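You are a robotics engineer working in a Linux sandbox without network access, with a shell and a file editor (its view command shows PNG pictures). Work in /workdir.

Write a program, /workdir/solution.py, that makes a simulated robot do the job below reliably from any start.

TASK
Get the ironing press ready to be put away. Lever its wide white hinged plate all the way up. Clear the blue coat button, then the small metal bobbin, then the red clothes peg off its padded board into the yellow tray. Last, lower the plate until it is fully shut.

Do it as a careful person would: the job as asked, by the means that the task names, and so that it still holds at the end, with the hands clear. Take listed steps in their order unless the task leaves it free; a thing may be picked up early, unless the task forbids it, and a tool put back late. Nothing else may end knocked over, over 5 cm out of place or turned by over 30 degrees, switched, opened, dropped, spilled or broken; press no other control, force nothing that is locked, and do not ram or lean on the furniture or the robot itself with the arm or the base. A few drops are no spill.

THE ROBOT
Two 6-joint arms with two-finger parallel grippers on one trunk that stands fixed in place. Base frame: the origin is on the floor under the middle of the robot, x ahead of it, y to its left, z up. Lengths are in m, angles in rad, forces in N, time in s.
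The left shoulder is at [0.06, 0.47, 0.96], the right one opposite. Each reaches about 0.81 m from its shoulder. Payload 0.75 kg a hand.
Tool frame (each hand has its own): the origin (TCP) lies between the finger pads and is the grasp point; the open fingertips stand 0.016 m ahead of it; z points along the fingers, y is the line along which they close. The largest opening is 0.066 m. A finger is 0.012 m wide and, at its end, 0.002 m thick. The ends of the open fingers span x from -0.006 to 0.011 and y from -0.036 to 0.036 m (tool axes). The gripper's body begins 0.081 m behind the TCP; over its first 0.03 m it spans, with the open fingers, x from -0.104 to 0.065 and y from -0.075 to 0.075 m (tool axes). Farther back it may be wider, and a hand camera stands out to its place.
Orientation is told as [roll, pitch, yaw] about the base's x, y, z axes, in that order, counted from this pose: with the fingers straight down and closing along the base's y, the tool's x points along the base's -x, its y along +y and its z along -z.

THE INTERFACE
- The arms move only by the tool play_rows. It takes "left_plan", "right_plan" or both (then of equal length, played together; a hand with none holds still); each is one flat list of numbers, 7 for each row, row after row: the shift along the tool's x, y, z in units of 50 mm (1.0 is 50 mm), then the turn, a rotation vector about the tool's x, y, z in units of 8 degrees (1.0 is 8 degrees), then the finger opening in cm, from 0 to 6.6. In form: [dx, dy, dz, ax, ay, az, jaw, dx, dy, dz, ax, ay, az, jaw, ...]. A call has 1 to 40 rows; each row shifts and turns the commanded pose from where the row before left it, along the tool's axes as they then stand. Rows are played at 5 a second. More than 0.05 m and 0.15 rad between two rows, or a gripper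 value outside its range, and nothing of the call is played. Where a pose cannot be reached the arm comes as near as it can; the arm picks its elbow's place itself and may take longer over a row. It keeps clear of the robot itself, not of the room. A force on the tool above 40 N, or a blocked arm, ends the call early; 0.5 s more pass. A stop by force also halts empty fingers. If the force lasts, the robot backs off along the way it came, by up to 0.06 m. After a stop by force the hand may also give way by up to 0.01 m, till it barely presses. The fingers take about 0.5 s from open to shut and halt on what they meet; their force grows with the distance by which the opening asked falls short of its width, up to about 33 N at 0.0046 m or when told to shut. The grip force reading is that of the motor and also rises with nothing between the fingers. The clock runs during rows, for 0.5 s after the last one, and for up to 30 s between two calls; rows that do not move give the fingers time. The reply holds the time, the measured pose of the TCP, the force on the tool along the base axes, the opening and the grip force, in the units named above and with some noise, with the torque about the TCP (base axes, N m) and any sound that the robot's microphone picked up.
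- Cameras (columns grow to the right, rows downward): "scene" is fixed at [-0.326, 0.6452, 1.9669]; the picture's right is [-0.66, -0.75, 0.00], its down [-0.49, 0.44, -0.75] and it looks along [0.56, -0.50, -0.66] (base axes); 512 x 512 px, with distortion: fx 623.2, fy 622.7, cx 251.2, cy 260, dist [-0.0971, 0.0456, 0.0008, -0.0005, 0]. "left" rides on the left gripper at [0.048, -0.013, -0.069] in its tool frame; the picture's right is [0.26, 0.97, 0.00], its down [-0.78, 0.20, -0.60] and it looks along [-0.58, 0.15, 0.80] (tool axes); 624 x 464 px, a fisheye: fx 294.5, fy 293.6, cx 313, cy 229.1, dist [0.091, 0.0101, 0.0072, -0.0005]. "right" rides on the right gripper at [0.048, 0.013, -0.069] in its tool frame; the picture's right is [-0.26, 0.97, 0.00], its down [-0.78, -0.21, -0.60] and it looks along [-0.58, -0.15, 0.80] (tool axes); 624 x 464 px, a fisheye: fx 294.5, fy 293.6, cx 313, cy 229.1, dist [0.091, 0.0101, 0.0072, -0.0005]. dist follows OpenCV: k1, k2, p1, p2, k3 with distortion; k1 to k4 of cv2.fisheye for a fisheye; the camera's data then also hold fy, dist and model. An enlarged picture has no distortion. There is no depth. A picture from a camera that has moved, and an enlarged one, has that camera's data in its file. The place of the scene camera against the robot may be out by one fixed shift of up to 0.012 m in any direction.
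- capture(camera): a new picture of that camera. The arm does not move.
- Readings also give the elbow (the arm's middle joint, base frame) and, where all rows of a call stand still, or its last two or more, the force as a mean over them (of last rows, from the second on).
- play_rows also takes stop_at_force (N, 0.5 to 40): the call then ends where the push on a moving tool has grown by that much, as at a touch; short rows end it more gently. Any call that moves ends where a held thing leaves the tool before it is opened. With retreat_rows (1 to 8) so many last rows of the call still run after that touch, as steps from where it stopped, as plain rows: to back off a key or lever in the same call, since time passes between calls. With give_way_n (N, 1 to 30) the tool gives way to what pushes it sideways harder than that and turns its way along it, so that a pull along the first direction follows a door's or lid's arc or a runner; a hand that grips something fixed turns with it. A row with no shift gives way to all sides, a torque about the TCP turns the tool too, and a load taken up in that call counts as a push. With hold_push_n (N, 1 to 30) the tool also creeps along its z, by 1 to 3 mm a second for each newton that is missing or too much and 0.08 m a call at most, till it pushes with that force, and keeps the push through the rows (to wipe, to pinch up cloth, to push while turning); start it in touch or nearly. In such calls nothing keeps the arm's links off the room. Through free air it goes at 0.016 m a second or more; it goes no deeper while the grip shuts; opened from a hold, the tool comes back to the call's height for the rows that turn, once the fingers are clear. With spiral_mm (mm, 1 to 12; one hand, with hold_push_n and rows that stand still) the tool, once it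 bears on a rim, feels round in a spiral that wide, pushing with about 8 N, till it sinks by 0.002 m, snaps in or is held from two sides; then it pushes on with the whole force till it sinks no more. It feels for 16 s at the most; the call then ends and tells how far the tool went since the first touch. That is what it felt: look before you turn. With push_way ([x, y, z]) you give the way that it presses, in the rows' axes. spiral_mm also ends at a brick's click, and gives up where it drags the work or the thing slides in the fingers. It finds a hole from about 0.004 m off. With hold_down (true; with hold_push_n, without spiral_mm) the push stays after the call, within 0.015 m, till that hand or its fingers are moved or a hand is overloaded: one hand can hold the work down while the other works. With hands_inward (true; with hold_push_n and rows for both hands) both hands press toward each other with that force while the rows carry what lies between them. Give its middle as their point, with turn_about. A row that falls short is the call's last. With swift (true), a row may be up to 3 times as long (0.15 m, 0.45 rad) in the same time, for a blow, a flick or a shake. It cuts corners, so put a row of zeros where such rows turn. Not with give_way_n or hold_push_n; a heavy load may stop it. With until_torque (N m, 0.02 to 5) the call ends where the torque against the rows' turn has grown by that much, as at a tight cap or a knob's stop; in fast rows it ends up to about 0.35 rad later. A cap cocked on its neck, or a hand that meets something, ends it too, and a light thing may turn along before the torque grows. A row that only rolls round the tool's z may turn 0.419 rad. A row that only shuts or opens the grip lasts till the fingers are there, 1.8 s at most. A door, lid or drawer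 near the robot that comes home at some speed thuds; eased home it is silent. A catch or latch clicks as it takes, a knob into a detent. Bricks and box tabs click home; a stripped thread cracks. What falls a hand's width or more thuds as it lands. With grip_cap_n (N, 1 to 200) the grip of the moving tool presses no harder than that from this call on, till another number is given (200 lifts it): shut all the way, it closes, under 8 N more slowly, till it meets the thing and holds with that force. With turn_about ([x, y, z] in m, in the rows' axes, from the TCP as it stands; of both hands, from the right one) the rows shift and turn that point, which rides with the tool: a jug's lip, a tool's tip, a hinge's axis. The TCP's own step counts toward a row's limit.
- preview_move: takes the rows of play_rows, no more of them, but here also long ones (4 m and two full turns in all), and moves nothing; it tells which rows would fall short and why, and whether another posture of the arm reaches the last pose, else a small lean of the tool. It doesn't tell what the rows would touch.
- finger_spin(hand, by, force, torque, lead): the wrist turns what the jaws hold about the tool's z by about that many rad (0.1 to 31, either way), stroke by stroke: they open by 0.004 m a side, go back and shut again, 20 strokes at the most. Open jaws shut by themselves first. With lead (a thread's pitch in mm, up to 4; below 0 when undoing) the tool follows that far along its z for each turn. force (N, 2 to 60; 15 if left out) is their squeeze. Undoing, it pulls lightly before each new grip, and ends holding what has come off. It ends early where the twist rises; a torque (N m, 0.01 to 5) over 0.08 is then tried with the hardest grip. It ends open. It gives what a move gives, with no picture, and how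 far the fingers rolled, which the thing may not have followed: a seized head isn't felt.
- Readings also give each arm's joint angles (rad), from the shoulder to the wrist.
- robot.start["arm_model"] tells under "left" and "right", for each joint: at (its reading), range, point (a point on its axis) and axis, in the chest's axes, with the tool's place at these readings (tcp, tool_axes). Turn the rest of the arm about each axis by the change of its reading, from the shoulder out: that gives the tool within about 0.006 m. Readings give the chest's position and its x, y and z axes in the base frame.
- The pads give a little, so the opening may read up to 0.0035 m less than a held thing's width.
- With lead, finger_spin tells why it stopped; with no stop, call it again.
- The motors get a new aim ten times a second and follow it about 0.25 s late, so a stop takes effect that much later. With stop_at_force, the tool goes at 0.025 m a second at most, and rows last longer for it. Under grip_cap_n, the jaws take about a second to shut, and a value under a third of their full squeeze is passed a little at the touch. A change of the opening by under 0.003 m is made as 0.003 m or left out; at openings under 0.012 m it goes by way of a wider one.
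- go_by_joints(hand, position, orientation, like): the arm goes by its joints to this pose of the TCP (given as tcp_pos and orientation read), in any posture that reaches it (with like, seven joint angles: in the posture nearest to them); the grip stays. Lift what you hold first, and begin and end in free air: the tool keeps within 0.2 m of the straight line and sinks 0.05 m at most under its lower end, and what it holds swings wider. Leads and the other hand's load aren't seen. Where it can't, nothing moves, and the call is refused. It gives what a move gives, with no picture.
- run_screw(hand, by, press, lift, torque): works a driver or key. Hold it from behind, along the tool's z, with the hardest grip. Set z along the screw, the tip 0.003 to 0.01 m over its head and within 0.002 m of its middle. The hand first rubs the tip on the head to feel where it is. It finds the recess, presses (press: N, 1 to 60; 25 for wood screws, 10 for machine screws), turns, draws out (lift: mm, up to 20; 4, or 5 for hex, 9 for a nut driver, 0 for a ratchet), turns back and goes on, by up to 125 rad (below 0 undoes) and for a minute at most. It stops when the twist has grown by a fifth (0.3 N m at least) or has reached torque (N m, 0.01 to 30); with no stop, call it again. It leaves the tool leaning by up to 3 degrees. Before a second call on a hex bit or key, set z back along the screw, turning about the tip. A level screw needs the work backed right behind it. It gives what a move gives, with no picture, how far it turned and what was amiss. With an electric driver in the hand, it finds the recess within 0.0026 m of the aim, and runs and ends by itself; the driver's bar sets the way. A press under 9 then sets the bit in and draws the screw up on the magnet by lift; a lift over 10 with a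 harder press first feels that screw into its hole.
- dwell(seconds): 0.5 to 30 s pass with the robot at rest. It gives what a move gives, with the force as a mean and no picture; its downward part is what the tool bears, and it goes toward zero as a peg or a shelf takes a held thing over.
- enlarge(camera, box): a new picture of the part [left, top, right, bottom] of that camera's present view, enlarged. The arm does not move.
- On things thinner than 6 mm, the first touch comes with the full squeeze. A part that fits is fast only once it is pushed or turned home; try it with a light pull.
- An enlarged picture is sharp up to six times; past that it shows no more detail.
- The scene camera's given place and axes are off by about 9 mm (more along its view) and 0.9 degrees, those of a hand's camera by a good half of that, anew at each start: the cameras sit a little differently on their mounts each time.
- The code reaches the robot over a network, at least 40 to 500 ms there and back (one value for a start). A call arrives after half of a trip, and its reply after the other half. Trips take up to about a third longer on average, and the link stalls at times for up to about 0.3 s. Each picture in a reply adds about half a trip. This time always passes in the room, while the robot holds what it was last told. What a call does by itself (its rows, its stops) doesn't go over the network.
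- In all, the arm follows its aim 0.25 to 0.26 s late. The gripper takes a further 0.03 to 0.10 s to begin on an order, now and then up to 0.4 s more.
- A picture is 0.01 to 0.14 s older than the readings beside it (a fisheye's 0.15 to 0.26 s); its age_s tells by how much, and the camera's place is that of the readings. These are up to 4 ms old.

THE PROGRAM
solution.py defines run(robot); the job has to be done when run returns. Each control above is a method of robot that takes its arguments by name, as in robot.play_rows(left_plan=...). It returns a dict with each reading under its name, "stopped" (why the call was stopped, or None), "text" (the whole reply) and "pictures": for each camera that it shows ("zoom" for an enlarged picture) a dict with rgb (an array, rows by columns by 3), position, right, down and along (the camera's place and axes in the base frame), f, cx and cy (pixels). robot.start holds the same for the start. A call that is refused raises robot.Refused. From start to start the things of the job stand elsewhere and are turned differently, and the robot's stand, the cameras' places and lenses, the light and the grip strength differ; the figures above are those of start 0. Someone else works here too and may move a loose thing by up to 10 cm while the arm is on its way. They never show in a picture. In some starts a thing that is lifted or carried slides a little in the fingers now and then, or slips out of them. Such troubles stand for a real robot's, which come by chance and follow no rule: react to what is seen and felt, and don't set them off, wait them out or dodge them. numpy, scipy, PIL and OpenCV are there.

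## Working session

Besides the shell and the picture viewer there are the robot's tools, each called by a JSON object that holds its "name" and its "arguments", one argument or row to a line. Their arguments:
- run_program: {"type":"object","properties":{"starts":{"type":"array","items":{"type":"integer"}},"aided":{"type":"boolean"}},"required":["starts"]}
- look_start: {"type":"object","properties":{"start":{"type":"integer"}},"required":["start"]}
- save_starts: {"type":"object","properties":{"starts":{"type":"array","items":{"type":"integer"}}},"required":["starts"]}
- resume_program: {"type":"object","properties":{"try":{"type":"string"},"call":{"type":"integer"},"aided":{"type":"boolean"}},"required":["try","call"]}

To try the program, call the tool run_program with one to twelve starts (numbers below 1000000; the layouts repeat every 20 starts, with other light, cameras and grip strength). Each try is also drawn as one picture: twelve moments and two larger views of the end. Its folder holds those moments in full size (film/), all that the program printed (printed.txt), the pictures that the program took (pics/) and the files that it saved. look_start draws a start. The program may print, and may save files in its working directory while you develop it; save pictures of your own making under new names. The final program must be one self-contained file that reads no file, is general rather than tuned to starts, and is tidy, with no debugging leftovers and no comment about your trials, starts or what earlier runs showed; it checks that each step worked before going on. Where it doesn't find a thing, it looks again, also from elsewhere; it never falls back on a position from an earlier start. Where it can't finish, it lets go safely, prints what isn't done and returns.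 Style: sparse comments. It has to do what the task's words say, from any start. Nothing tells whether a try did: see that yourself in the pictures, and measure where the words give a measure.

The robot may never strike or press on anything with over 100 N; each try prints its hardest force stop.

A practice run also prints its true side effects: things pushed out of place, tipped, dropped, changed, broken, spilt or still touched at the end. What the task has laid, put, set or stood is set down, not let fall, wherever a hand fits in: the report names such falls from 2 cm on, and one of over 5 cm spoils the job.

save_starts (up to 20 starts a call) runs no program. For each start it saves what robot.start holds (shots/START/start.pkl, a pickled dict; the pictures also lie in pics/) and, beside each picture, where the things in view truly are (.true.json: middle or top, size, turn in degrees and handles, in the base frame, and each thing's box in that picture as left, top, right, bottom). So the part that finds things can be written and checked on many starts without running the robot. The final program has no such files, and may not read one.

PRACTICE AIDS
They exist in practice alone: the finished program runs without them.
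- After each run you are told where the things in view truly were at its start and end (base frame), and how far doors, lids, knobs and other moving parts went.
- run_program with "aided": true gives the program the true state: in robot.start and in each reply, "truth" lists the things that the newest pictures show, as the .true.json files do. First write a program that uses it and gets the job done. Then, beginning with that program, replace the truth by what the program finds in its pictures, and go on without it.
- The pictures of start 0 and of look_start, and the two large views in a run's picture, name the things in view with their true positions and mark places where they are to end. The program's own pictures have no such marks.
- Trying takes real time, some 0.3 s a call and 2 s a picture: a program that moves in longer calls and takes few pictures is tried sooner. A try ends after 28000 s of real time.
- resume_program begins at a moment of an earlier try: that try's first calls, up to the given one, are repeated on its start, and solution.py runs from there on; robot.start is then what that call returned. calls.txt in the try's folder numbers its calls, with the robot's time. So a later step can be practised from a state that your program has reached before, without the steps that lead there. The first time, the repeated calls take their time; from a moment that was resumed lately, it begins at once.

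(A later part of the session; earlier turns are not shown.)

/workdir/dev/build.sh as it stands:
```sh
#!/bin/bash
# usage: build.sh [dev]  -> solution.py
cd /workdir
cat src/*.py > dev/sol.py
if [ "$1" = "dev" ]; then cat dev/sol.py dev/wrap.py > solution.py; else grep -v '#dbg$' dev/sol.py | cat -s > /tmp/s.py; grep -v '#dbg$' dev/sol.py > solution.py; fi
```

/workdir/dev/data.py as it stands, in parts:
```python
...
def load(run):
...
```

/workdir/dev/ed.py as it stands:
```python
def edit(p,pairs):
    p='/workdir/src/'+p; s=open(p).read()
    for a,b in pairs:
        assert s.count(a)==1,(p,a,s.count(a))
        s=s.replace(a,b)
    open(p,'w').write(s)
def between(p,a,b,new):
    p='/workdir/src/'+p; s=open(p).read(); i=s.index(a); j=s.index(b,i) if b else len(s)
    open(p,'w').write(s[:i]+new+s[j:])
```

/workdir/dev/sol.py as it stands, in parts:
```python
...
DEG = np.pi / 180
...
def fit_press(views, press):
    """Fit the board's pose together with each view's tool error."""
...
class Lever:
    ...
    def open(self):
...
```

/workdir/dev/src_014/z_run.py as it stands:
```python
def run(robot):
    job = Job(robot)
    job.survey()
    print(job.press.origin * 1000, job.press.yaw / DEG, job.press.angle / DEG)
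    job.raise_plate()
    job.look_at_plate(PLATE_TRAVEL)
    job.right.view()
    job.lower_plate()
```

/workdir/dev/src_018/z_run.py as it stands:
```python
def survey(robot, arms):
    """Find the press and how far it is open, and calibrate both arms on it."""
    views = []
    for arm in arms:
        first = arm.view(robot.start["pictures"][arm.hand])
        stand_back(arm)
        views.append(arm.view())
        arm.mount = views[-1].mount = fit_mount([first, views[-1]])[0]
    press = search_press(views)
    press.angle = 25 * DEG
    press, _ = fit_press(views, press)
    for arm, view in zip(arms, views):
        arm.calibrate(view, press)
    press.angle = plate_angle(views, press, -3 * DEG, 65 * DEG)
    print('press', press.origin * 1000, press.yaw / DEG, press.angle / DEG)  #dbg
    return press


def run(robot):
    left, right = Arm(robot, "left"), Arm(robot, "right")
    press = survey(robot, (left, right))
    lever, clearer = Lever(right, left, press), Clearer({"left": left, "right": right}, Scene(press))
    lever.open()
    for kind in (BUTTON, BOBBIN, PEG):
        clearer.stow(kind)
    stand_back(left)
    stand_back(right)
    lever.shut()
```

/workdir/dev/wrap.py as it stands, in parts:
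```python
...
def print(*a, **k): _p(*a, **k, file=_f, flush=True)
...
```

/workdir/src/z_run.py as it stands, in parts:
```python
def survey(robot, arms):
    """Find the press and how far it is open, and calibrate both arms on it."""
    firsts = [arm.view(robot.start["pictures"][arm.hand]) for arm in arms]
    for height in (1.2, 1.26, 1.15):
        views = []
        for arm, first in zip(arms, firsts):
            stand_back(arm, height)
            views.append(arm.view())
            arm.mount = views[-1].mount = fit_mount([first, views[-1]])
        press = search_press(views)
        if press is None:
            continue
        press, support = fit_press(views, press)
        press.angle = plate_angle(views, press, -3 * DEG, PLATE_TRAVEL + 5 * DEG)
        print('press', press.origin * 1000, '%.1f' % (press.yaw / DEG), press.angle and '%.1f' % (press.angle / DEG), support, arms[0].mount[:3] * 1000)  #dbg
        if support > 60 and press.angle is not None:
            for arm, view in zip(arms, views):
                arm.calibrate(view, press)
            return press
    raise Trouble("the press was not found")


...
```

{"name": "run_program", "arguments": {
  "starts": [2,8,5,14],
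  "aided": true
}}

```text
start 2: the program crashed; ended at 8 s after 4 calls; force stops 0; side effects: none; picture: runs/020_start2/film.png
truly, at the start (base frame, m): ironing press plate middle [0.59, -0.09, 0.998], turned to 25.0 degrees (shut 0.0, open 60.0); coat button middle [0.52, -0.07, 0.887], turned 90.0 degrees; battery tray middle [0.371, 0.149, 0.811], turned -84.0 degrees; empty bobbin middle [0.51, 0.01, 0.891], turned 90.0 degrees; clothes peg middle [0.495, 0.1, 0.89], turned 90.0 degrees; sewing machine stitch dial middle [0.548, 0.48, 1.0], turned to 0.0 degrees (shut 0.0, open 180.0); red thread spool middle [0.64, 0.48, 1.106], turned 90.0 degrees; sewing machine handwheel middle [0.62, 0.418, 1.02], turned to 0.0 degrees (shut 0.0, open 360.0); sewing machine run switch middle [0.547, 0.48, 0.905], turned to -0.0 degrees (shut 0.0, open 50.0); bobbin winder spindle middle [0.63, 0.6, 1.083], turned to 0.0 degrees (shut 0.0, open 360.0); sewing machine winder switch middle [0.62, 0.66, 1.093], turned to -0.0 degrees (shut 0.0, open 50.0); sewing machine middle [0.595, 0.66, 0.97], turned -90.0 degrees
truly, at the end (base frame, m): ironing press plate middle [0.59, -0.09, 0.998], turned to 25.0 degrees (shut 0.0, open 60.0); coat button middle [0.52, -0.07, 0.887], turned 90.0 degrees; battery tray middle [0.371, 0.149, 0.811], turned -84.0 degrees; empty bobbin middle [0.51, 0.01, 0.891], turned 90.0 degrees; clothes peg middle [0.495, 0.1, 0.89], turned 90.0 degrees; ironing press heating shoe middle [0.572, -0.09, 0.973], turned to 0.7 degrees (shut -2.0, open 2.0)
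truly, parts that move: ironing press plate turns from 0 (shut) to 60 (open) degrees: 25 at the start, 25 to 25 on the way, 25 at the end; sewing machine stitch dial turns from 0 (shut) to 180 (open) degrees: 0 at the start, 0 to 0 on the way, 0 at the end; sewing machine handwheel turns from 0 (shut) to 360 (open) degrees: 0 at the start, 0 to 0 on the way, 0 at the end; sewing machine run switch turns from 0 (shut) to 50 (open) degrees: -0 at the start, -0 to -0 on the way, -0 at the end; bobbin winder spindle turns from 0 (shut) to 360 (open) degrees: 0 at the start, 0 to 0 on the way, 0 at the end; sewing machine winder switch turns from 0 (shut) to 50 (open) degrees: -0 at the start, -0 to -0 on the way, -0 at the end; ironing press heating shoe turns from -2 (shut) to 2 (open) degrees: 0.7 at the start, 0.7 to 0.7 on the way, 0.7 at the end
Traceback (most recent call last):
  File "solution.py", line 1403, in run
    def run(robot): _run(Log(robot))
                    ~~~~^^^^^^^^^^^^
  File "solution.py", line 1367, in run
    press = survey(robot, arms)
  File "solution.py", line 1353, in survey
    press, support = fit_press(views, press)
    ^^^^^^^^^^^^^^
TypeError: cannot unpack non-iterable Press object

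start 8: the program crashed; ended at 6 s after 4 calls; force stops 0; side effects: none; picture: runs/020_start8/film.png
truly, at the start (base frame, m): ironing press plate middle [0.59, -0.04, 0.998], turned to 25.0 degrees (shut 0.0, open 60.0); coat button middle [0.52, -0.02, 0.887], turned 90.0 degrees; battery tray middle [0.376, 0.127, 0.811], turned 91.0 degrees; empty bobbin middle [0.51, 0.06, 0.891], turned 90.0 degrees; clothes peg middle [0.495, 0.15, 0.89], turned 90.0 degrees; sewing machine stitch dial middle [0.548, 0.53, 1.0], turned to 0.0 degrees (shut 0.0, open 180.0); sewing machine handwheel middle [0.62, 0.468, 1.02], turned to 0.0 degrees (shut 0.0, open 360.0); red thread spool middle [0.64, 0.53, 1.106], turned 90.0 degrees; sewing machine run switch middle [0.547, 0.53, 0.905], turned to -0.0 degrees (shut 0.0, open 50.0); bobbin winder spindle middle [0.63, 0.65, 1.083], turned to 0.0 degrees (shut 0.0, open 360.0); sewing machine winder switch middle [0.62, 0.71, 1.093], turned to -0.0 degrees (shut 0.0, open 50.0); sewing machine middle [0.595, 0.71, 0.97], turned -90.0 degrees
truly, at the end (base frame, m): ironing press plate middle [0.59, -0.04, 0.998], turned to 25.0 degrees (shut 0.0, open 60.0); coat button middle [0.52, -0.02, 0.887], turned 90.0 degrees; battery tray middle [0.376, 0.127, 0.811], turned 91.0 degrees; empty bobbin middle [0.51, 0.06, 0.891], turned 90.0 degrees; clothes peg middle [0.495, 0.15, 0.89], turned 90.0 degrees; ironing press heat dial middle [0.477, 0.09, 0.834], turned to 0.0 degrees (shut 0.0, open 180.0)
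truly, parts that move: ironing press plate turns from 0 (shut) to 60 (open) degrees: 25 at the start, 25 to 25 on the way, 25 at the end; sewing machine stitch dial turns from 0 (shut) to 180 (open) degrees: 0 at the start, 0 to 0 on the way, 0 at the end; sewing machine handwheel turns from 0 (shut) to 360 (open) degrees: 0 at the start, 0 to 0 on the way, 0 at the end; sewing machine run switch turns from 0 (shut) to 50 (open) degrees: -0 at the start, -0 to -0 on the way, -0 at the end; bobbin winder spindle turns from 0 (shut) to 360 (open) degrees: 0 at the start, 0 to 0 on the way, 0 at the end; sewing machine winder switch turns from 0 (shut) to 50 (open) degrees: -0 at the start, -0 to -0 on the way, -0 at the end; ironing press heat dial turns from 0 (shut) to 180 (open) degrees: 0 at the start, 0 to 0 on the way, 0 at the end
Traceback (most recent call last):
  File "solution.py", line 1403, in run
    def run(robot): _run(Log(robot))
                    ~~~~^^^^^^^^^^^^
  File "solution.py", line 1367, in run
    press = survey(robot, arms)
  File "solution.py", line 1353, in survey
    press, support = fit_press(views, press)
    ^^^^^^^^^^^^^^
TypeError: cannot unpack non-iterable Press object

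start 5: the program crashed; ended at 6 s after 4 calls; force stops 0; side effects: none; picture: runs/020_start5/film.png
truly, at the start (base frame, m): ironing press plate middle [0.59, -0.09, 0.998], turned to 25.0 degrees (shut 0.0, open 60.0); coat button middle [0.52, -0.07, 0.887], turned 90.0 degrees; battery tray middle [0.374, 0.211, 0.811], turned -88.0 degrees; empty bobbin middle [0.51, 0.01, 0.891], turned 90.0 degrees; clothes peg middle [0.495, 0.1, 0.89], turned 90.0 degrees; sewing machine stitch dial middle [0.548, 0.48, 1.0], turned to 0.0 degrees (shut 0.0, open 180.0); red thread spool middle [0.64, 0.48, 1.106], turned 90.0 degrees; sewing machine handwheel middle [0.62, 0.418, 1.02], turned to 0.0 degrees (shut 0.0, open 360.0); sewing machine run switch middle [0.547, 0.48, 0.905], turned to -0.0 degrees (shut 0.0, open 50.0); bobbin winder spindle middle [0.63, 0.6, 1.083], turned to 0.0 degrees (shut 0.0, open 360.0); sewing machine winder switch middle [0.62, 0.66, 1.093], turned to -0.0 degrees (shut 0.0, open 50.0); sewing machine middle [0.595, 0.66, 0.97], turned -90.0 degrees
truly, at the end (base frame, m): ironing press plate middle [0.59, -0.09, 0.998], turned to 25.0 degrees (shut 0.0, open 60.0); coat button middle [0.52, -0.07, 0.887], turned 90.0 degrees; battery tray middle [0.374, 0.211, 0.811], turned -88.0 degrees; empty bobbin middle [0.51, 0.01, 0.891], turned 90.0 degrees; clothes peg middle [0.495, 0.1, 0.89], turned 90.0 degrees; ironing press heating shoe middle [0.572, -0.09, 0.973], turned to 0.7 degrees (shut -2.0, open 2.0)
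truly, parts that move: ironing press plate turns from 0 (shut) to 60 (open) degrees: 25 at the start, 25 to 25 on the way, 25 at the end; sewing machine stitch dial turns from 0 (shut) to 180 (open) degrees: 0 at the start, 0 to 0 on the way, 0 at the end; sewing machine handwheel turns from 0 (shut) to 360 (open) degrees: 0 at the start, 0 to 0 on the way, 0 at the end; sewing machine run switch turns from 0 (shut) to 50 (open) degrees: -0 at the start, -0 to -0 on the way, -0 at the end; bobbin winder spindle turns from 0 (shut) to 360 (open) degrees: 0 at the start, 0 to 0 on the way, 0 at the end; sewing machine winder switch turns from 0 (shut) to 50 (open) degrees: -0 at the start, -0 to -0 on the way, -0 at the end; ironing press heating shoe turns from -2 (shut) to 2 (open) degrees: 0.7 at the start, 0.7 to 0.7 on the way, 0.7 at the end
Traceback (most recent call last):
  File "solution.py", line 1403, in run
    def run(robot): _run(Log(robot))
                    ~~~~^^^^^^^^^^^^
  File "solution.py", line 1367, in run
    press = survey(robot, arms)
  File "solution.py", line 1353, in survey
    press, support = fit_press(views, press)
    ^^^^^^^^^^^^^^
TypeError: cannot unpack non-iterable Press object

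start 14: the program crashed; ended at 6 s after 4 calls; force stops 0; side effects: none; picture: runs/020_start14/film.png
truly, at the start (base frame, m): ironing press plate middle [0.54, -0.09, 0.998], turned to 25.0 degrees (shut 0.0, open 60.0); coat button middle [0.47, -0.07, 0.887], turned 90.0 degrees; battery tray middle [0.34, 0.11, 0.811], turned 90.0 degrees; empty bobbin middle [0.46, 0.01, 0.891], turned 90.0 degrees; clothes peg middle [0.445, 0.1, 0.89], turned 90.0 degrees; sewing machine stitch dial middle [0.498, 0.48, 1.0], turned to 0.0 degrees (shut 0.0, open 180.0); red thread spool middle [0.59, 0.48, 1.106], turned 90.0 degrees; sewing machine handwheel middle [0.57, 0.418, 1.02], turned to 0.0 degrees (shut 0.0, open 360.0); bobbin winder spindle middle [0.58, 0.6, 1.083], turned to 0.0 degrees (shut 0.0, open 360.0); sewing machine run switch middle [0.497, 0.48, 0.905], turned to -0.0 degrees (shut 0.0, open 50.0); sewing machine winder switch middle [0.57, 0.66, 1.093], turned to -0.0 degrees (shut 0.0, open 50.0); sewing machine middle [0.545, 0.66, 0.97], turned -90.0 degrees
truly, at the end (base frame, m): ironing press plate middle [0.54, -0.09, 0.998], turned to 25.0 degrees (shut 0.0, open 60.0); coat button middle [0.47, -0.07, 0.887], turned 90.0 degrees; battery tray middle [0.34, 0.11, 0.811], turned 90.0 degrees; empty bobbin middle [0.46, 0.01, 0.891], turned 90.0 degrees; clothes peg middle [0.445, 0.1, 0.89], turned 90.0 degrees; ironing press heating shoe middle [0.522, -0.09, 0.973], turned to 0.7 degrees (shut -2.0, open 2.0); sewing machine stitch dial middle [0.498, 0.48, 1.0], turned to 0.0 degrees (shut 0.0, open 180.0); sewing machine handwheel middle [0.57, 0.418, 1.02], turned to 0.0 degrees (shut 0.0, open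 360.0)
truly, parts that move: ironing press plate turns from 0 (shut) to 60 (open) degrees: 25 at the start, 25 to 25 on the way, 25 at the end; sewing machine stitch dial turns from 0 (shut) to 180 (open) degrees: 0 at the start, 0 to 0 on the way, 0 at the end; sewing machine handwheel turns from 0 (shut) to 360 (open) degrees: 0 at the start, 0 to 0 on the way, 0 at the end; bobbin winder spindle turns from 0 (shut) to 360 (open) degrees: 0 at the start, 0 to 0 on the way, 0 at the end; sewing machine run switch turns from 0 (shut) to 50 (open) degrees: -0 at the start, -0 to -0 on the way, -0 at the end; sewing machine winder switch turns from 0 (shut) to 50 (open) degrees: -0 at the start, -0 to -0 on the way, -0 at the end; ironing press heating shoe turns from -2 (shut) to 2 (open) degrees: 0.7 at the start, 0.7 to 0.7 on the way, 0.7 at the end
Traceback (most recent call last):
  File "solution.py", line 1403, in run
    def run(robot): _run(Log(robot))
                    ~~~~^^^^^^^^^^^^
  File "solution.py", line 1367, in run
    press = survey(robot, arms)
  File "solution.py", line 1353, in survey
    press, support = fit_press(views, press)
    ^^^^^^^^^^^^^^
TypeError: cannot unpack non-iterable Press object
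```

```bash
cd /workdir/dev; cat > e1.py <<'E'
from ed import *
edit('z_run.py',[
("press, support = fit_press(views, press)","press = fit_press(views, press)"),
("press.angle and '%.1f' % (press.angle / DEG), support,","press.angle and '%.1f' % (press.angle / DEG),"),
("if support > 60 and press.angle is not None:","if press.angle is not None:"),
])
E
python e1.py; cat > smoke.py <<'E'
"""smoke.py RUN [FILE]: feed a run's recorded replies to the present source (skipping ahead on a mismatch) to catch crashes."""
import sys, glob, pickle, os
run=sys.argv[1]; recs=[pickle.load(open(f,'rb')) for f in sorted(glob.glob('/workdir/runs/%s/rec*.pkl'%run))]
src=open(sys.argv[2]).read() if len(sys.argv)>2 else ''.join(open(f).read() for f in sorted(glob.glob('/workdir/src/*.py')))
lines=[]; g={'print':lambda *a,**k:lines.append(' '.join(map(str,a))),'__name__':'m'}; exec(compile(src,'src','exec'),g)
class End(Exception): pass
class R:
    Refused=type('Refused',(Exception,),{})
    def __init__(s): s.start=recs[0][2]; s.n=0; s.calls=0; s.truth={t['name']:t for t in s.start.get('truth',[])}
    def __getattr__(s,name):
        def call(**kw):
            s.calls+=1
            if s.calls>600: raise End
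            for m in range(s.n+1,min(s.n+4,len(recs))):
                n,k,r=recs[m]
                if n==name and k.get('camera')==kw.get('camera') and ('left_plan' in k)==('left_plan' in kw): s.n=m; break
            else:
                r=next(r for n,k,r in recs[s.n::-1] if n==name and k.get('camera')==kw.get('camera'))
            s.truth.update({t['name']:t for t in r.get('truth',[])}); return r
        return call
r=R()
try: g['run'](r)
except End: pass
print('reached',r.n,'of',len(recs),'calls',r.calls,'|',lines[-1][:150])
E
time python smoke.py 019_start11; cd ..; bash dev/build.sh dev
```

```text
reached 40 of 150 calls 228 | Stopped because the plate would not go all the way up. Not done: raise the plate; put the blue coat button into the tray; put the metal bobbin into th
real	0m4.725s
user	0m4.722s
sys	0m0.191s
```

{"name": "run_program", "arguments": {
  "starts": [2,8,5,14],
  "aided": true
}}

```text
start 2: the program ran to its end; ended at 359 s after 189 calls; force stops 1, the hardest at 40 N; side effects: none; picture: runs/021_start2/film.png
truly, at the start (base frame, m): ironing press plate middle [0.59, -0.09, 0.998], turned to 25.0 degrees (shut 0.0, open 60.0); coat button middle [0.52, -0.07, 0.887], turned 90.0 degrees; battery tray middle [0.371, 0.149, 0.811], turned -84.0 degrees; empty bobbin middle [0.51, 0.01, 0.891], turned 90.0 degrees; clothes peg middle [0.495, 0.1, 0.89], turned 90.0 degrees; sewing machine stitch dial middle [0.548, 0.48, 1.0], turned to 0.0 degrees (shut 0.0, open 180.0); red thread spool middle [0.64, 0.48, 1.106], turned 90.0 degrees; sewing machine handwheel middle [0.62, 0.418, 1.02], turned to 0.0 degrees (shut 0.0, open 360.0); sewing machine run switch middle [0.547, 0.48, 0.905], turned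 to -0.0 degrees (shut 0.0, open 50.0); bobbin winder spindle middle [0.63, 0.6, 1.083], turned to 0.0 degrees (shut 0.0, open 360.0); sewing machine winder switch middle [0.62, 0.66, 1.093], turned to -0.0 degrees (shut 0.0, open 50.0); sewing machine middle [0.595, 0.66, 0.97], turned -90.0 degrees
truly, at the end (base frame, m): ironing press plate middle [0.586, -0.09, 0.921], turned to -0.0 degrees (shut 0.0, open 60.0); coat button middle [0.392, 0.121, 0.806], turned 106.0 degrees; battery tray middle [0.37, 0.15, 0.811], turned -84.0 degrees; empty bobbin middle [0.385, 0.181, 0.81], turned 106.0 degrees; clothes peg middle [0.355, 0.151, 0.809], turned 104.0 degrees
truly, parts that move: ironing press plate turns from 0 (shut) to 60 (open) degrees: 25 at the start, -0 to 60 on the way, -0 at the end; sewing machine stitch dial turns from 0 (shut) to 180 (open) degrees: 0 at the start, 0 to 0 on the way, 0 at the end; sewing machine handwheel turns from 0 (shut) to 360 (open) degrees: 0 at the start, 0 to 0 on the way, 0 at the end; sewing machine run switch turns from 0 (shut) to 50 (open) degrees: -0 at the start, -0 to -0 on the way, -0 at the end; bobbin winder spindle turns from 0 (shut) to 360 (open) degrees: 0 at the start, 0 to 0 on the way, 0 at the end; sewing machine winder switch turns from 0 (shut) to 50 (open) degrees: -0 at the start, -0 to -0 on the way, -0 at the end; ironing press heating shoe turns from -2 (shut) to 2 (open) degrees: 0.7 at the start, 0 to 1.2 on the way, 0 at the end; ironing press heat dial turns from 0 (shut) to 180 (open) degrees: 0 at the start, 0 to 0 on the way, 0 at the end

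start 8: the program ran to its end; ended at 276 s after 165 calls; force stops 0; side effects: none; picture: runs/021_start8/film.png
truly, at the start (base frame, m): ironing press plate middle [0.59, -0.04, 0.998], turned to 25.0 degrees (shut 0.0, open 60.0); coat button middle [0.52, -0.02, 0.887], turned 90.0 degrees; battery tray middle [0.376, 0.127, 0.811], turned 91.0 degrees; empty bobbin middle [0.51, 0.06, 0.891], turned 90.0 degrees; clothes peg middle [0.495, 0.15, 0.89], turned 90.0 degrees; sewing machine stitch dial middle [0.548, 0.53, 1.0], turned to 0.0 degrees (shut 0.0, open 180.0); sewing machine handwheel middle [0.62, 0.468, 1.02], turned to 0.0 degrees (shut 0.0, open 360.0); red thread spool middle [0.64, 0.53, 1.106], turned 90.0 degrees; sewing machine run switch middle [0.547, 0.53, 0.905], turned to -0.0 degrees (shut 0.0, open 50.0); bobbin winder spindle middle [0.63, 0.65, 1.083], turned to 0.0 degrees (shut 0.0, open 360.0); sewing machine winder switch middle [0.62, 0.71, 1.093], turned to -0.0 degrees (shut 0.0, open 50.0); sewing machine middle [0.595, 0.71, 0.97], turned -90.0 degrees
truly, at the end (base frame, m): ironing press plate middle [0.586, -0.04, 0.921], turned to -0.0 degrees (shut 0.0, open 60.0); coat button middle [0.394, 0.092, 0.806], turned 88.0 degrees; battery tray middle [0.369, 0.128, 0.811], turned 92.0 degrees; empty bobbin middle [0.39, 0.154, 0.81], turned 94.0 degrees; clothes peg middle [0.361, 0.136, 0.809], turned 87.0 degrees
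truly, parts that move: ironing press plate turns from 0 (shut) to 60 (open) degrees: 25 at the start, -0 to 60 on the way, -0 at the end; sewing machine stitch dial turns from 0 (shut) to 180 (open) degrees: 0 at the start, 0 to 0 on the way, 0 at the end; sewing machine handwheel turns from 0 (shut) to 360 (open) degrees: 0 at the start, 0 to 0 on the way, 0 at the end; sewing machine run switch turns from 0 (shut) to 50 (open) degrees: -0 at the start, -0 to -0 on the way, -0 at the end; bobbin winder spindle turns from 0 (shut) to 360 (open) degrees: 0 at the start, 0 to 0 on the way, 0 at the end; sewing machine winder switch turns from 0 (shut) to 50 (open) degrees: -0 at the start, -0 to -0 on the way, -0 at the end; ironing press heat dial turns from 0 (shut) to 180 (open) degrees: 0 at the start, 0 to 0 on the way, 0 at the end; ironing press heating shoe turns from -2 (shut) to 2 (open) degrees: 0.7 at the start, 0 to 1.2 on the way, 0 at the end

start 5: the program ran to its end; ended at 279 s after 183 calls; force stops 2, the hardest at 40 N; side effects: none; picture: runs/021_start5/film.png
truly, at the start (base frame, m): ironing press plate middle [0.59, -0.09, 0.998], turned to 25.0 degrees (shut 0.0, open 60.0); coat button middle [0.52, -0.07, 0.887], turned 90.0 degrees; battery tray middle [0.374, 0.211, 0.811], turned -88.0 degrees; empty bobbin middle [0.51, 0.01, 0.891], turned 90.0 degrees; clothes peg middle [0.495, 0.1, 0.89], turned 90.0 degrees; sewing machine stitch dial middle [0.548, 0.48, 1.0], turned to 0.0 degrees (shut 0.0, open 180.0); red thread spool middle [0.64, 0.48, 1.106], turned 90.0 degrees; sewing machine handwheel middle [0.62, 0.418, 1.02], turned to 0.0 degrees (shut 0.0, open 360.0); sewing machine run switch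 middle [0.547, 0.48, 0.905], turned to -0.0 degrees (shut 0.0, open 50.0); bobbin winder spindle middle [0.63, 0.6, 1.083], turned to 0.0 degrees (shut 0.0, open 360.0); sewing machine winder switch middle [0.62, 0.66, 1.093], turned to -0.0 degrees (shut 0.0, open 50.0); sewing machine middle [0.595, 0.66, 0.97], turned -90.0 degrees
truly, at the end (base frame, m): ironing press plate middle [0.586, -0.09, 0.921], turned to -0.0 degrees (shut 0.0, open 60.0); coat button middle [0.387, 0.254, 0.806], turned 175.0 degrees; battery tray middle [0.373, 0.224, 0.811], turned -88.0 degrees; empty bobbin middle [0.39, 0.196, 0.81], turned 96.0 degrees; clothes peg middle [0.354, 0.222, 0.809], turned 98.0 degrees
truly, parts that move: ironing press plate turns from 0 (shut) to 60 (open) degrees: 25 at the start, -0 to 60 on the way, -0 at the end; sewing machine stitch dial turns from 0 (shut) to 180 (open) degrees: 0 at the start, 0 to 0 on the way, 0 at the end; sewing machine handwheel turns from 0 (shut) to 360 (open) degrees: 0 at the start, 0 to 0 on the way, 0 at the end; sewing machine run switch turns from 0 (shut) to 50 (open) degrees: -0 at the start, -0 to -0 on the way, -0 at the end; bobbin winder spindle turns from 0 (shut) to 360 (open) degrees: 0 at the start, 0 to 0 on the way, 0 at the end; sewing machine winder switch turns from 0 (shut) to 50 (open) degrees: -0 at the start, -0 to -0 on the way, -0 at the end; ironing press heating shoe turns from -2 (shut) to 2 (open) degrees: 0.7 at the start, 0 to 1.2 on the way, 0 at the end; right sewing drawer slides from 0 (shut) to 320 (open) mm: 0 at the start, 0 to 0 on the way, 0 at the end

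start 14: the program ran to its end; ended at 239 s after 153 calls; force stops 0; side effects: none; picture: runs/021_start14/film.png
truly, at the start (base frame, m): ironing press plate middle [0.54, -0.09, 0.998], turned to 25.0 degrees (shut 0.0, open 60.0); coat button middle [0.47, -0.07, 0.887], turned 90.0 degrees; battery tray middle [0.34, 0.11, 0.811], turned 90.0 degrees; empty bobbin middle [0.46, 0.01, 0.891], turned 90.0 degrees; clothes peg middle [0.445, 0.1, 0.89], turned 90.0 degrees; sewing machine stitch dial middle [0.498, 0.48, 1.0], turned to 0.0 degrees (shut 0.0, open 180.0); red thread spool middle [0.59, 0.48, 1.106], turned 90.0 degrees; sewing machine handwheel middle [0.57, 0.418, 1.02], turned to 0.0 degrees (shut 0.0, open 360.0); bobbin winder spindle middle [0.58, 0.6, 1.083], turned to 0.0 degrees (shut 0.0, open 360.0); sewing machine run switch middle [0.497, 0.48, 0.905], turned to -0.0 degrees (shut 0.0, open 50.0); sewing machine winder switch middle [0.57, 0.66, 1.093], turned to -0.0 degrees (shut 0.0, open 50.0); sewing machine middle [0.545, 0.66, 0.97], turned -90.0 degrees
truly, at the end (base frame, m): ironing press plate middle [0.536, -0.09, 0.921], turned to -0.0 degrees (shut 0.0, open 60.0); coat button middle [0.36, 0.094, 0.806], turned 115.0 degrees; battery tray middle [0.34, 0.125, 0.811], turned 91.0 degrees; empty bobbin middle [0.356, 0.15, 0.81], turned 152.0 degrees; clothes peg middle [0.323, 0.127, 0.809], turned 100.0 degrees; sewing machine stitch dial middle [0.498, 0.48, 1.0], turned to 0.0 degrees (shut 0.0, open 180.0); sewing machine handwheel middle [0.57, 0.418, 1.02], turned to 0.0 degrees (shut 0.0, open 360.0); ironing press heating shoe middle [0.53, -0.09, 0.892], turned to 0.0 degrees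 (shut -2.0, open 2.0)
truly, parts that move: ironing press plate turns from 0 (shut) to 60 (open) degrees: 25 at the start, -0 to 60 on the way, -0 at the end; sewing machine stitch dial turns from 0 (shut) to 180 (open) degrees: 0 at the start, 0 to 0 on the way, 0 at the end; sewing machine handwheel turns from 0 (shut) to 360 (open) degrees: 0 at the start, 0 to 0 on the way, 0 at the end; bobbin winder spindle turns from 0 (shut) to 360 (open) degrees: 0 at the start, 0 to 0 on the way, 0 at the end; sewing machine run switch turns from 0 (shut) to 50 (open) degrees: -0 at the start, -0 to -0 on the way, -0 at the end; sewing machine winder switch turns from 0 (shut) to 50 (open) degrees: -0 at the start, -0 to -0 on the way, -0 at the end; ironing press heating shoe turns from -2 (shut) to 2 (open) degrees: 0.7 at the start, 0 to 1.2 on the way, 0 at the end; right sewing drawer slides from 0 (shut) to 320 (open) mm: 0 at the start, 0 to 0 on the way, 0 at the end
```

```bash
cd /workdir; rm -rf dev/src_021; cp -r src dev/src_021; for s in 2 8 5 14; do echo == $s; grep "look: expected [56]\|STOP\|LOST\|^press [0-9]\|down False\| left [-0-9]\| right [-0-9]\|width\|Done\|Stopped\|^goal [56]" runs/021_start$s/log.txt | cut -c1-92 | sed 's/ score.*//'; done
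```

```text
== 2
goal 52.7 push 15.0 sw 0.62 held 52.6 true 52.2 F [-2  9 -3] w 0.0119 1.37 bz 0.887
   look: expected 50.1 seen 53.1 true 52.2 tipped -0.06
goal 55.6 push 15.2 sw 0.73 held 55.4 true 54.8 F [-9  5 -5] w 0.0119 1.39 bz 0.887
   look: expected 53.1 seen 55.8 true 54.9 tipped -0.05
goal 58.4 push 15.4 sw 0.87 held 58.2 true 57.6 F [-12   3  -4] w 0.0115 1.41 bz 0.887
   look: expected 55.8 seen 58.6 true 57.6 tipped -0.06
goal 60.1 push 15.7 sw 0.98 held 59.9 true 59.2 F [-10   5  -1] w 0.0112 1.42 bz 0.887
   look: expected 58.6 seen 60.1 true 59.2 tipped -0.05
goal 60.7 push 15.9 sw 1.07 held 60.8 true 59.8 F [-11   5  -4] w 0.0112 1.44 bz 0.887
   look: expected 60.1 seen 60.6 true 59.8 tipped -0.05
  [36] STOP stopped in row 5 (right hand): the force on the tool passed its limit at 40 N (t
goal 61.6 push 15.7 sw 1.20 held 61.0 true 60.0 F [ 1 -1  1] w 0.0109 1.43 bz 0.887
   look: expected 60.6 seen 60.9 true 60.0 tipped -0.04
   look: expected 60.0 seen 60.9 true 60.0 tipped -0.01
blue coat button left -50 44 1.4
   width 0.0206
metal bobbin left -46 28 0.6
metal bobbin left -46 28 0.6
   width 0.0203
red clothes peg left 270 12 0.5
   width 0.0133
   look: expected 60.0 seen 59.4 true 59.4 tipped 0.03
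press 2 held 3.8 true 3.4 F [0 1 7] w 0.0136 2.03 bz 0.806
press 2 held 2.6 true 2.2 F [-2 -4  6] w 0.0136 2.03 bz 0.806
press 2 held 1.5 true 1.0 F [-2 -3  6] w 0.0136 2.03 bz 0.806
press 2 held 0.5 true -0.0 F [-2 -4  7] w 0.0136 2.03 bz 0.806
press 2 held 0.4 true -0.0 F [-10 -11  14] w 0.0136 2.03 bz 0.806
press 5 held 0.4 true -0.0 F [-16 -12  21] w 0.0136 2.03 bz 0.806
Done: the button, the bobbin and the peg are in the tray, and the press is shut.
== 8
goal 50.8 push 12.5 sw 0.53 held 51.0 true 50.6 F [ 2 21  2] w 0.0135 1.10 bz 0.887
   look: expected 51.0 seen 51.4 true 50.6 tipped 0.01
goal 54.0 push 12.2 sw 0.64 held 54.1 true 53.8 F [ 4 20  4] w 0.0132 1.11 bz 0.887
   look: expected 51.4 seen 54.6 true 53.8 tipped 0.01
goal 57.1 push 12.0 sw 0.76 held 57.4 true 56.8 F [-1 14 -2] w 0.0132 1.13 bz 0.887
   look: expected 54.6 seen 57.8 true 56.8 tipped -0.02
goal 60.0 push 11.6 sw 0.89 held 59.9 true 59.2 F [ 0 16  0] w 0.0129 1.16 bz 0.887
   look: expected 57.8 seen 60.1 true 59.3 tipped 0.01
goal 60.7 push 11.8 sw 0.95 held 60.6 true 60.0 F [-7  8 -2] w 0.0126 1.18 bz 0.887
   look: expected 60.1 seen 60.8 true 60.0 tipped 0.01
goal 61.4 push 11.9 sw 1.02 held 61.0 true 60.0 F [-10   7  -3] w 0.0123 1.22 bz 0.887
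   look: expected 60.8 seen 60.8 true 60.0 tipped 0.02
goal 61.8 push 12.5 sw 1.07 held 61.2 true 60.0 F [-18   0  -4] w 0.0117 1.24 bz 0.887
   look: expected 60.8 seen 60.8 true 60.0 tipped 0.03
   look: expected 60.0 seen 60.9 true 60.0 tipped -0.02
blue coat button left -47 36 0.8
   width 0.0204
  [69] STOP stopped in row 3 (left hand): the held thing left the tool; the commanded pose i
   down False 0.0 [0.85, 0.46, 1.79, 0.0, 0.45, 0.03]
   LOST IT
metal bobbin left -43 20 0.3
   width 0.0201
red clothes peg left 270 12 0.6
   width 0.0132
   look: expected 60.0 seen 60.4 true 59.6 tipped 0.00
press 2 held 3.5 true 2.5 F [1 6 7] w 0.0135 1.88 bz 0.806
press 2 held 2.1 true 1.2 F [1 8 6] w 0.0135 1.90 bz 0.806
press 2 held 0.9 true -0.0 F [-4  6 10] w 0.0135 1.91 bz 0.806
press 2 held 0.9 true -0.0 F [-9 -2 17] w 0.0135 1.91 bz 0.806
press 5 held 0.9 true -0.0 F [-9 -3 20] w 0.0135 1.92 bz 0.806
Done: the button, the bobbin and the peg are in the tray, and the press is shut.
== 5
goal 51.3 push 13.3 sw 0.55 held 51.3 true 50.4 F [-1 13 -2] w 0.0133 1.36 bz 0.887
goal 54.3 push 13.4 sw 0.65 held 54.4 true 53.5 F [ 1 15  4] w 0.0128 1.37 bz 0.887
   look: expected 51.7 seen 54.7 true 53.5 tipped -0.12
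goal 57.4 push 13.2 sw 0.78 held 57.1 true 56.1 F [-12   2  -9] w 0.0125 1.39 bz 0.887
   look: expected 54.7 seen 57.5 true 56.1 tipped -0.15
goal 60.0 push 13.6 sw 0.92 held 59.9 true 58.4 F [-11   4  -1] w 0.0125 1.41 bz 0.887
   look: expected 57.5 seen 59.8 true 58.4 tipped -0.14
goal 60.7 push 13.8 sw 0.98 held 60.4 true 58.9 F [-7  5 -2] w 0.0122 1.43 bz 0.887
   look: expected 59.8 seen 60.3 true 58.9 tipped -0.15
goal 61.2 push 14.2 sw 1.06 held 61.2 true 59.4 F [-9  4 -3] w 0.0122 1.45 bz 0.887
   look: expected 60.3 seen 60.8 true 59.4 tipped -0.13
goal 62.0 push 14.2 sw 1.20 held 61.9 true 60.0 F [-33  -8 -15] w 0.0122 1.44 bz 0.887
   look: expected 60.8 seen 61.3 true 60.0 tipped -0.13
  [36] STOP stopped in row 2 (right hand): the force on the tool passed its limit at 40 N (t
goal 62.7 push 14.4 sw 1.20 held 61.9 true 60.0 F [-10  -3  -2] w 0.0122 1.44 bz 0.887
   look: expected 61.3 seen 61.4 true 60.0 tipped -0.12
   look: expected 60.0 seen 61.5 true 60.0 tipped -0.01
blue coat button left -50 48 1.6
   width 0.0203
metal bobbin left -46 28 0.6
   width 0.0203
  [111] STOP reach
red clothes peg left 270 12 0.5
  [130] STOP stopped in row 9 (left hand): the force on the tool passed its limit at 40 N (t
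red clothes peg left 268 12 0.4
   width 0.0133
   look: expected 60.0 seen 59.7 true 59.4 tipped 0.02
press 2 held 4.5 true 3.8 F [-9 -5  6] w 0.0128 2.01 bz 0.806
press 2 held 3.5 true 2.8 F [-8 -7  5] w 0.0128 2.01 bz 0.806
press 2 held 2.5 true 1.8 F [-11 -10   5] w 0.0128 2.01 bz 0.806
press 2 held 1.4 true 0.7 F [-13 -12   6] w 0.0128 2.01 bz 0.806
press 2 held 0.7 true -0.0 F [-15 -10  10] w 0.0128 2.00 bz 0.806
press 2 held 0.6 true -0.0 F [-19 -14  15] w 0.0128 2.00 bz 0.806
press 5 held 0.7 true -0.0 F [-20 -16  20] w 0.0125 2.00 bz 0.806
Done: the button, the bobbin and the peg are in the tray, and the press is shut.
== 14
goal 52.3 push 14.8 sw 0.59 held 52.6 true 52.7 F [ 0 18  0] w 0.0143 1.48 bz 0.887
goal 55.6 push 14.4 sw 0.70 held 55.6 true 55.6 F [ 0 17 -1] w 0.014 1.50 bz 0.887
   look: expected 52.3 seen 55.4 true 55.6 tipped 0.04
goal 58.6 push 14.4 sw 0.81 held 58.2 true 58.3 F [-8  6 -6] w 0.0137 1.51 bz 0.887
   look: expected 55.4 seen 58.1 true 58.3 tipped -0.02
goal 60.5 push 15.0 sw 0.91 held 60.1 true 60.0 F [-16   2  -6] w 0.0136 1.54 bz 0.887
   look: expected 58.1 seen 59.8 true 60.0 tipped 0.02
goal 60.9 push 15.6 sw 0.95 held 60.3 true 60.0 F [-17   3  -7] w 0.0131 1.55 bz 0.887
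   look: expected 59.8 seen 59.7 true 60.0 tipped 0.04
   look: expected 59.7 seen 59.9 true 60.0 tipped 0.01
blue coat button left -52 36 0.8
   width 0.0203
metal bobbin left -48 16 0.1
   width 0.0201
red clothes peg left 270 12 0.5
   width 0.0131
   look: expected 59.9 seen 60.5 true 59.8 tipped 0.04
press 2 held 2.7 true 2.2 F [-2  6  7] w 0.014 2.12 bz 0.806
press 2 held 1.2 true 0.8 F [-4  3  8] w 0.014 2.13 bz 0.806
press 2 held 0.5 true -0.0 F [-10  -5  12] w 0.0139 2.13 bz 0.806
press 2 held 0.4 true -0.0 F [-14  -8  18] w 0.0139 2.14 bz 0.806
press 5 held 0.4 true -0.0 F [-13  -5  23] w 0.0137 2.14 bz 0.806
Done: the button, the bobbin and the peg are in the tray, and the press is shut.
```

```bash
cd /workdir; grep -A14 "width 0.0204" runs/021_start8/log.txt | cut -c1-150; echo; grep -B9 -A14 "\[130\] STOP" runs/021_start5/log.txt | cut -c1-170; echo;  grep -B4 -A3 "\[111\] STOP" runs/021_start5/log.txt | cut -c1-150; echo; grep -m1 -A9 "^metal bobbin left" runs/021_start2/log.txt | cut -c1-130; python - <<'E'
import pickle
for run,ns in (('021_start8',(67,68,69)),('021_start5',(110,111,128,129,130))):
  for n in ns:
    nm,kw,r=pickle.load(open('/workdir/runs/%s/rec%03d.pkl'%(run,n),'rb'))
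    if nm=='play_rows': print(run,n,len(kw['left_plan'])//7,r['left_tcp_pos'],r['left_contact_force'],r['left_width'],r['left_joint angles'],[l for l in r['text'].split('\n') if 'reach' in l or 'sound' in l or 'heard' in l])
    else: print(run,n,nm)
E
```

```text
   width 0.0204
   set down in the tray [-182.9  133.9  -81. ] [34. 19.] -48 24 0.8 0.0204
      tray [-202.8  167.4  -85. ] -88.3 deg score 0.73 seen 0.83
  [69] STOP stopped in row 3 (left hand): the held thing left the tool; the commanded pose is now the measured one
   down False 0.0 [0.85, 0.46, 1.79, 0.0, 0.45, 0.03]
   LOST IT
   view (-0.26, 0.22, 0.16) (np.int64(47), np.float64(0.5321097914019646))
      tray [-202.8  168.7  -85. ] -88.7 deg score 0.89 seen 1.00
      blue coat button None None true [-180.  131.  -79.]
      metal bobbin [-67.9  99.5   0. ] 0.80 on the board yaw 0 true [-70. 100.   6.]
      red clothes peg [-84.  190.6   0. ] 0.70 on the board yaw 90 true [-85. 190.   5.]
      blue coat button [-180.   131.5  -81. ] 0.84 in the tray yaw 0 true [-180.  131.  -79.]
   view (-0.26, 0.22, 0.16) (np.int64(50), np.float64(0.31064887996550405))
      tray [-202.8  168.7  -85. ] -89.0 deg score 0.89 seen 1.00
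      blue coat button [-180.  131.  -81.] 0.84 in the tray yaw 0 true [-180.  131.  -79.]

      blue coat button [-196.   343.6  -81. ] 0.73 in the tray yaw 0 true [-195.  343.  -79.]
      metal bobbin [-190.1  286.2  -81. ] 0.82 in the tray yaw 0 true [-192.  284.  -75.]
      red clothes peg [-83.9 189.5   0. ] 0.71 on the board yaw 90 true [-85. 190.   5.]
red clothes peg left 270 12 0.5
   hover (np.int64(19), np.float64(0.36408902584503655)) [0.66, 0.66, 1.09, 0.2, 1.26, -0.96]
      red clothes peg [-85.9 188.4   0. ] 0.51 on the board yaw -89 true [-85. 190.   5.]
      touch 0.008 [-9.8  2.8 -0.5] tip -0.6 [ 13.7 -13.   34.1]
      red clothes peg [-103.8  184.2    0. ] 0.48 on the board yaw 87 true [-104.  186.    5.]
   landed: along 6.6 across -8.0 miss [-10.    2.6   0. ]
  [130] STOP stopped in row 9 (left hand): the force on the tool passed its limit at 40 N (the readings are from after the stop); the commanded pose is now the measured o
   view (-0.26, 0.22, 0.16) (np.int64(51), np.float64(0.29031636133958416))
      tray [-209.6  313.7  -85. ] -88.6 deg score 0.57 seen 1.00
      blue coat button [-196.   343.9  -81. ] 0.74 in the tray yaw 0 true [-195.  343.  -79.]
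      metal bobbin [-191.1  285.9  -81. ] 0.81 in the tray yaw 0 true [-192.  284.  -75.]
      red clothes peg [-102.9  185.9    0. ] 0.77 on the board yaw 88 true [-104.  186.    5.]
red clothes peg left 268 12 0.4
   hover (np.int64(34), np.float64(0.3130301775098328)) [0.69, 0.65, 1.07, 0.18, 1.32, -0.95]
      red clothes peg [-104.8  183.9    0. ] 0.53 on the board yaw 89 true [-104.  186.    5.]
      touch 0.008 [-0.4 -0.6  0.3] tip 0.3 [-5.3  4.8 10.1]
      red clothes peg [-103.8  183.4    0. ] 0.55 on the board yaw 87 true [-104.  186.    5.]
   landed: along -0.3 across 1.5 miss [-0.5 -0.8  0. ]
   width 0.0133
   set down in the tray [-228.5  312.9  -81. ] [  0. -19.] -83 16 2.0 0.0133
      tray [-210.1  315.4  -85. ] -88.0 deg score 0.52 seen 0.87

      tray [-210.   306.6  -85. ] 90.0 deg score 0.64 seen 0.93
      touch 0.008 [1.  0.9 0.6] tip 0.5 [ 0.   0.4 12.4]
   down True 0.02 [0.71, 0.37, 1.95, -0.0, 0.53, 0.03]
   yellow 1.00 of 30
  [111] STOP reach
   view (-0.26, 0.22, 0.16) (np.int64(42), np.float64(0.4322799816854178))
      tray [-209.6  313.7  -85. ] -88.6 deg score 0.55 seen 1.00
      blue coat button [-196.   343.9  -81. ] 0.74 in the tray yaw 0 true [-195.  343.  -79.]

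metal bobbin left -46 28 0.6
   hover (np.int64(21), np.float64(0.7864395147893898)) [0.81, 0.7, 1.01, 0.03, 0.93, -0.02]
      metal bobbin [-67.  100.5   0. ] 0.66 on the board yaw 0 true [-70. 100.   6.]
      touch 0.008 [ 1.  -2.1  0.8] tip 0.7 [ 7.  -7.5 10.2]
      metal bobbin [-71.  113.6   0. ] 0.56 on the board yaw 0 true [-70. 100.   6.]
   landed: along -14.2 across 6.8 miss [ 1.  -1.9  0. ]
      touch 0.008 [1.7 0.5 0.3] tip 0.3 [-5.6  5.4  7.6]
      metal bobbin [-67.5  99.5   0. ] 0.67 on the board yaw 0 true [-70. 100.   6.]
   landed: along 12.7 across -9.2 miss [1.2 1.5 0. ]
      touch 0.008 [ 1.7 -0.5 -0.1] tip -0.2 [-16.7  15.3   2.1]
021_start8 67 capture
021_start8 68 9 [0.3962, 0.0931, 0.8527] [3.1, -1.9, 6.3] 0.0204 [0.846, 0.419, 0.0, 1.784, -0.026, 0.494, 0.051] []
021_start8 69 3 [0.3951, 0.0907, 0.8331] [2.9, -3.8, 0.4] 0.0 [0.846, 0.461, 0.0, 1.791, 0.002, 0.445, 0.028] []
021_start5 110 capture
021_start5 111 3 [0.3939, 0.1833, 0.8228] [0.2, 0.9, 0.7] 0.0281 [0.71, 0.368, 0.0, 1.951, -0.005, 0.532, 0.03] ["left hand out of reach, approached as far as the arm can: row 1 (row 1: the arm can't take that pose from this posture; short by 0.0 m and 0.052 rad)"]
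021_start5 128 2 [0.4819, 0.0994, 0.9032] [8.6, 1.1, 12.6] 0.0368 [0.661, 0.691, 0.0, 1.065, 0.18, 1.244, -0.937] []
021_start5 129 2 [0.4819, 0.0995, 0.9031] [7.7, -0.4, 14.0] 0.0368 [0.66, 0.691, 0.0, 1.065, 0.182, 1.244, -0.939] []
021_start5 130 9 [0.4817, 0.0999, 0.9033] [-4.5, 4.2, -1.9] 0.036 [0.656, 0.682, 0.0, 1.082, 0.194, 1.227, -0.969] []
```

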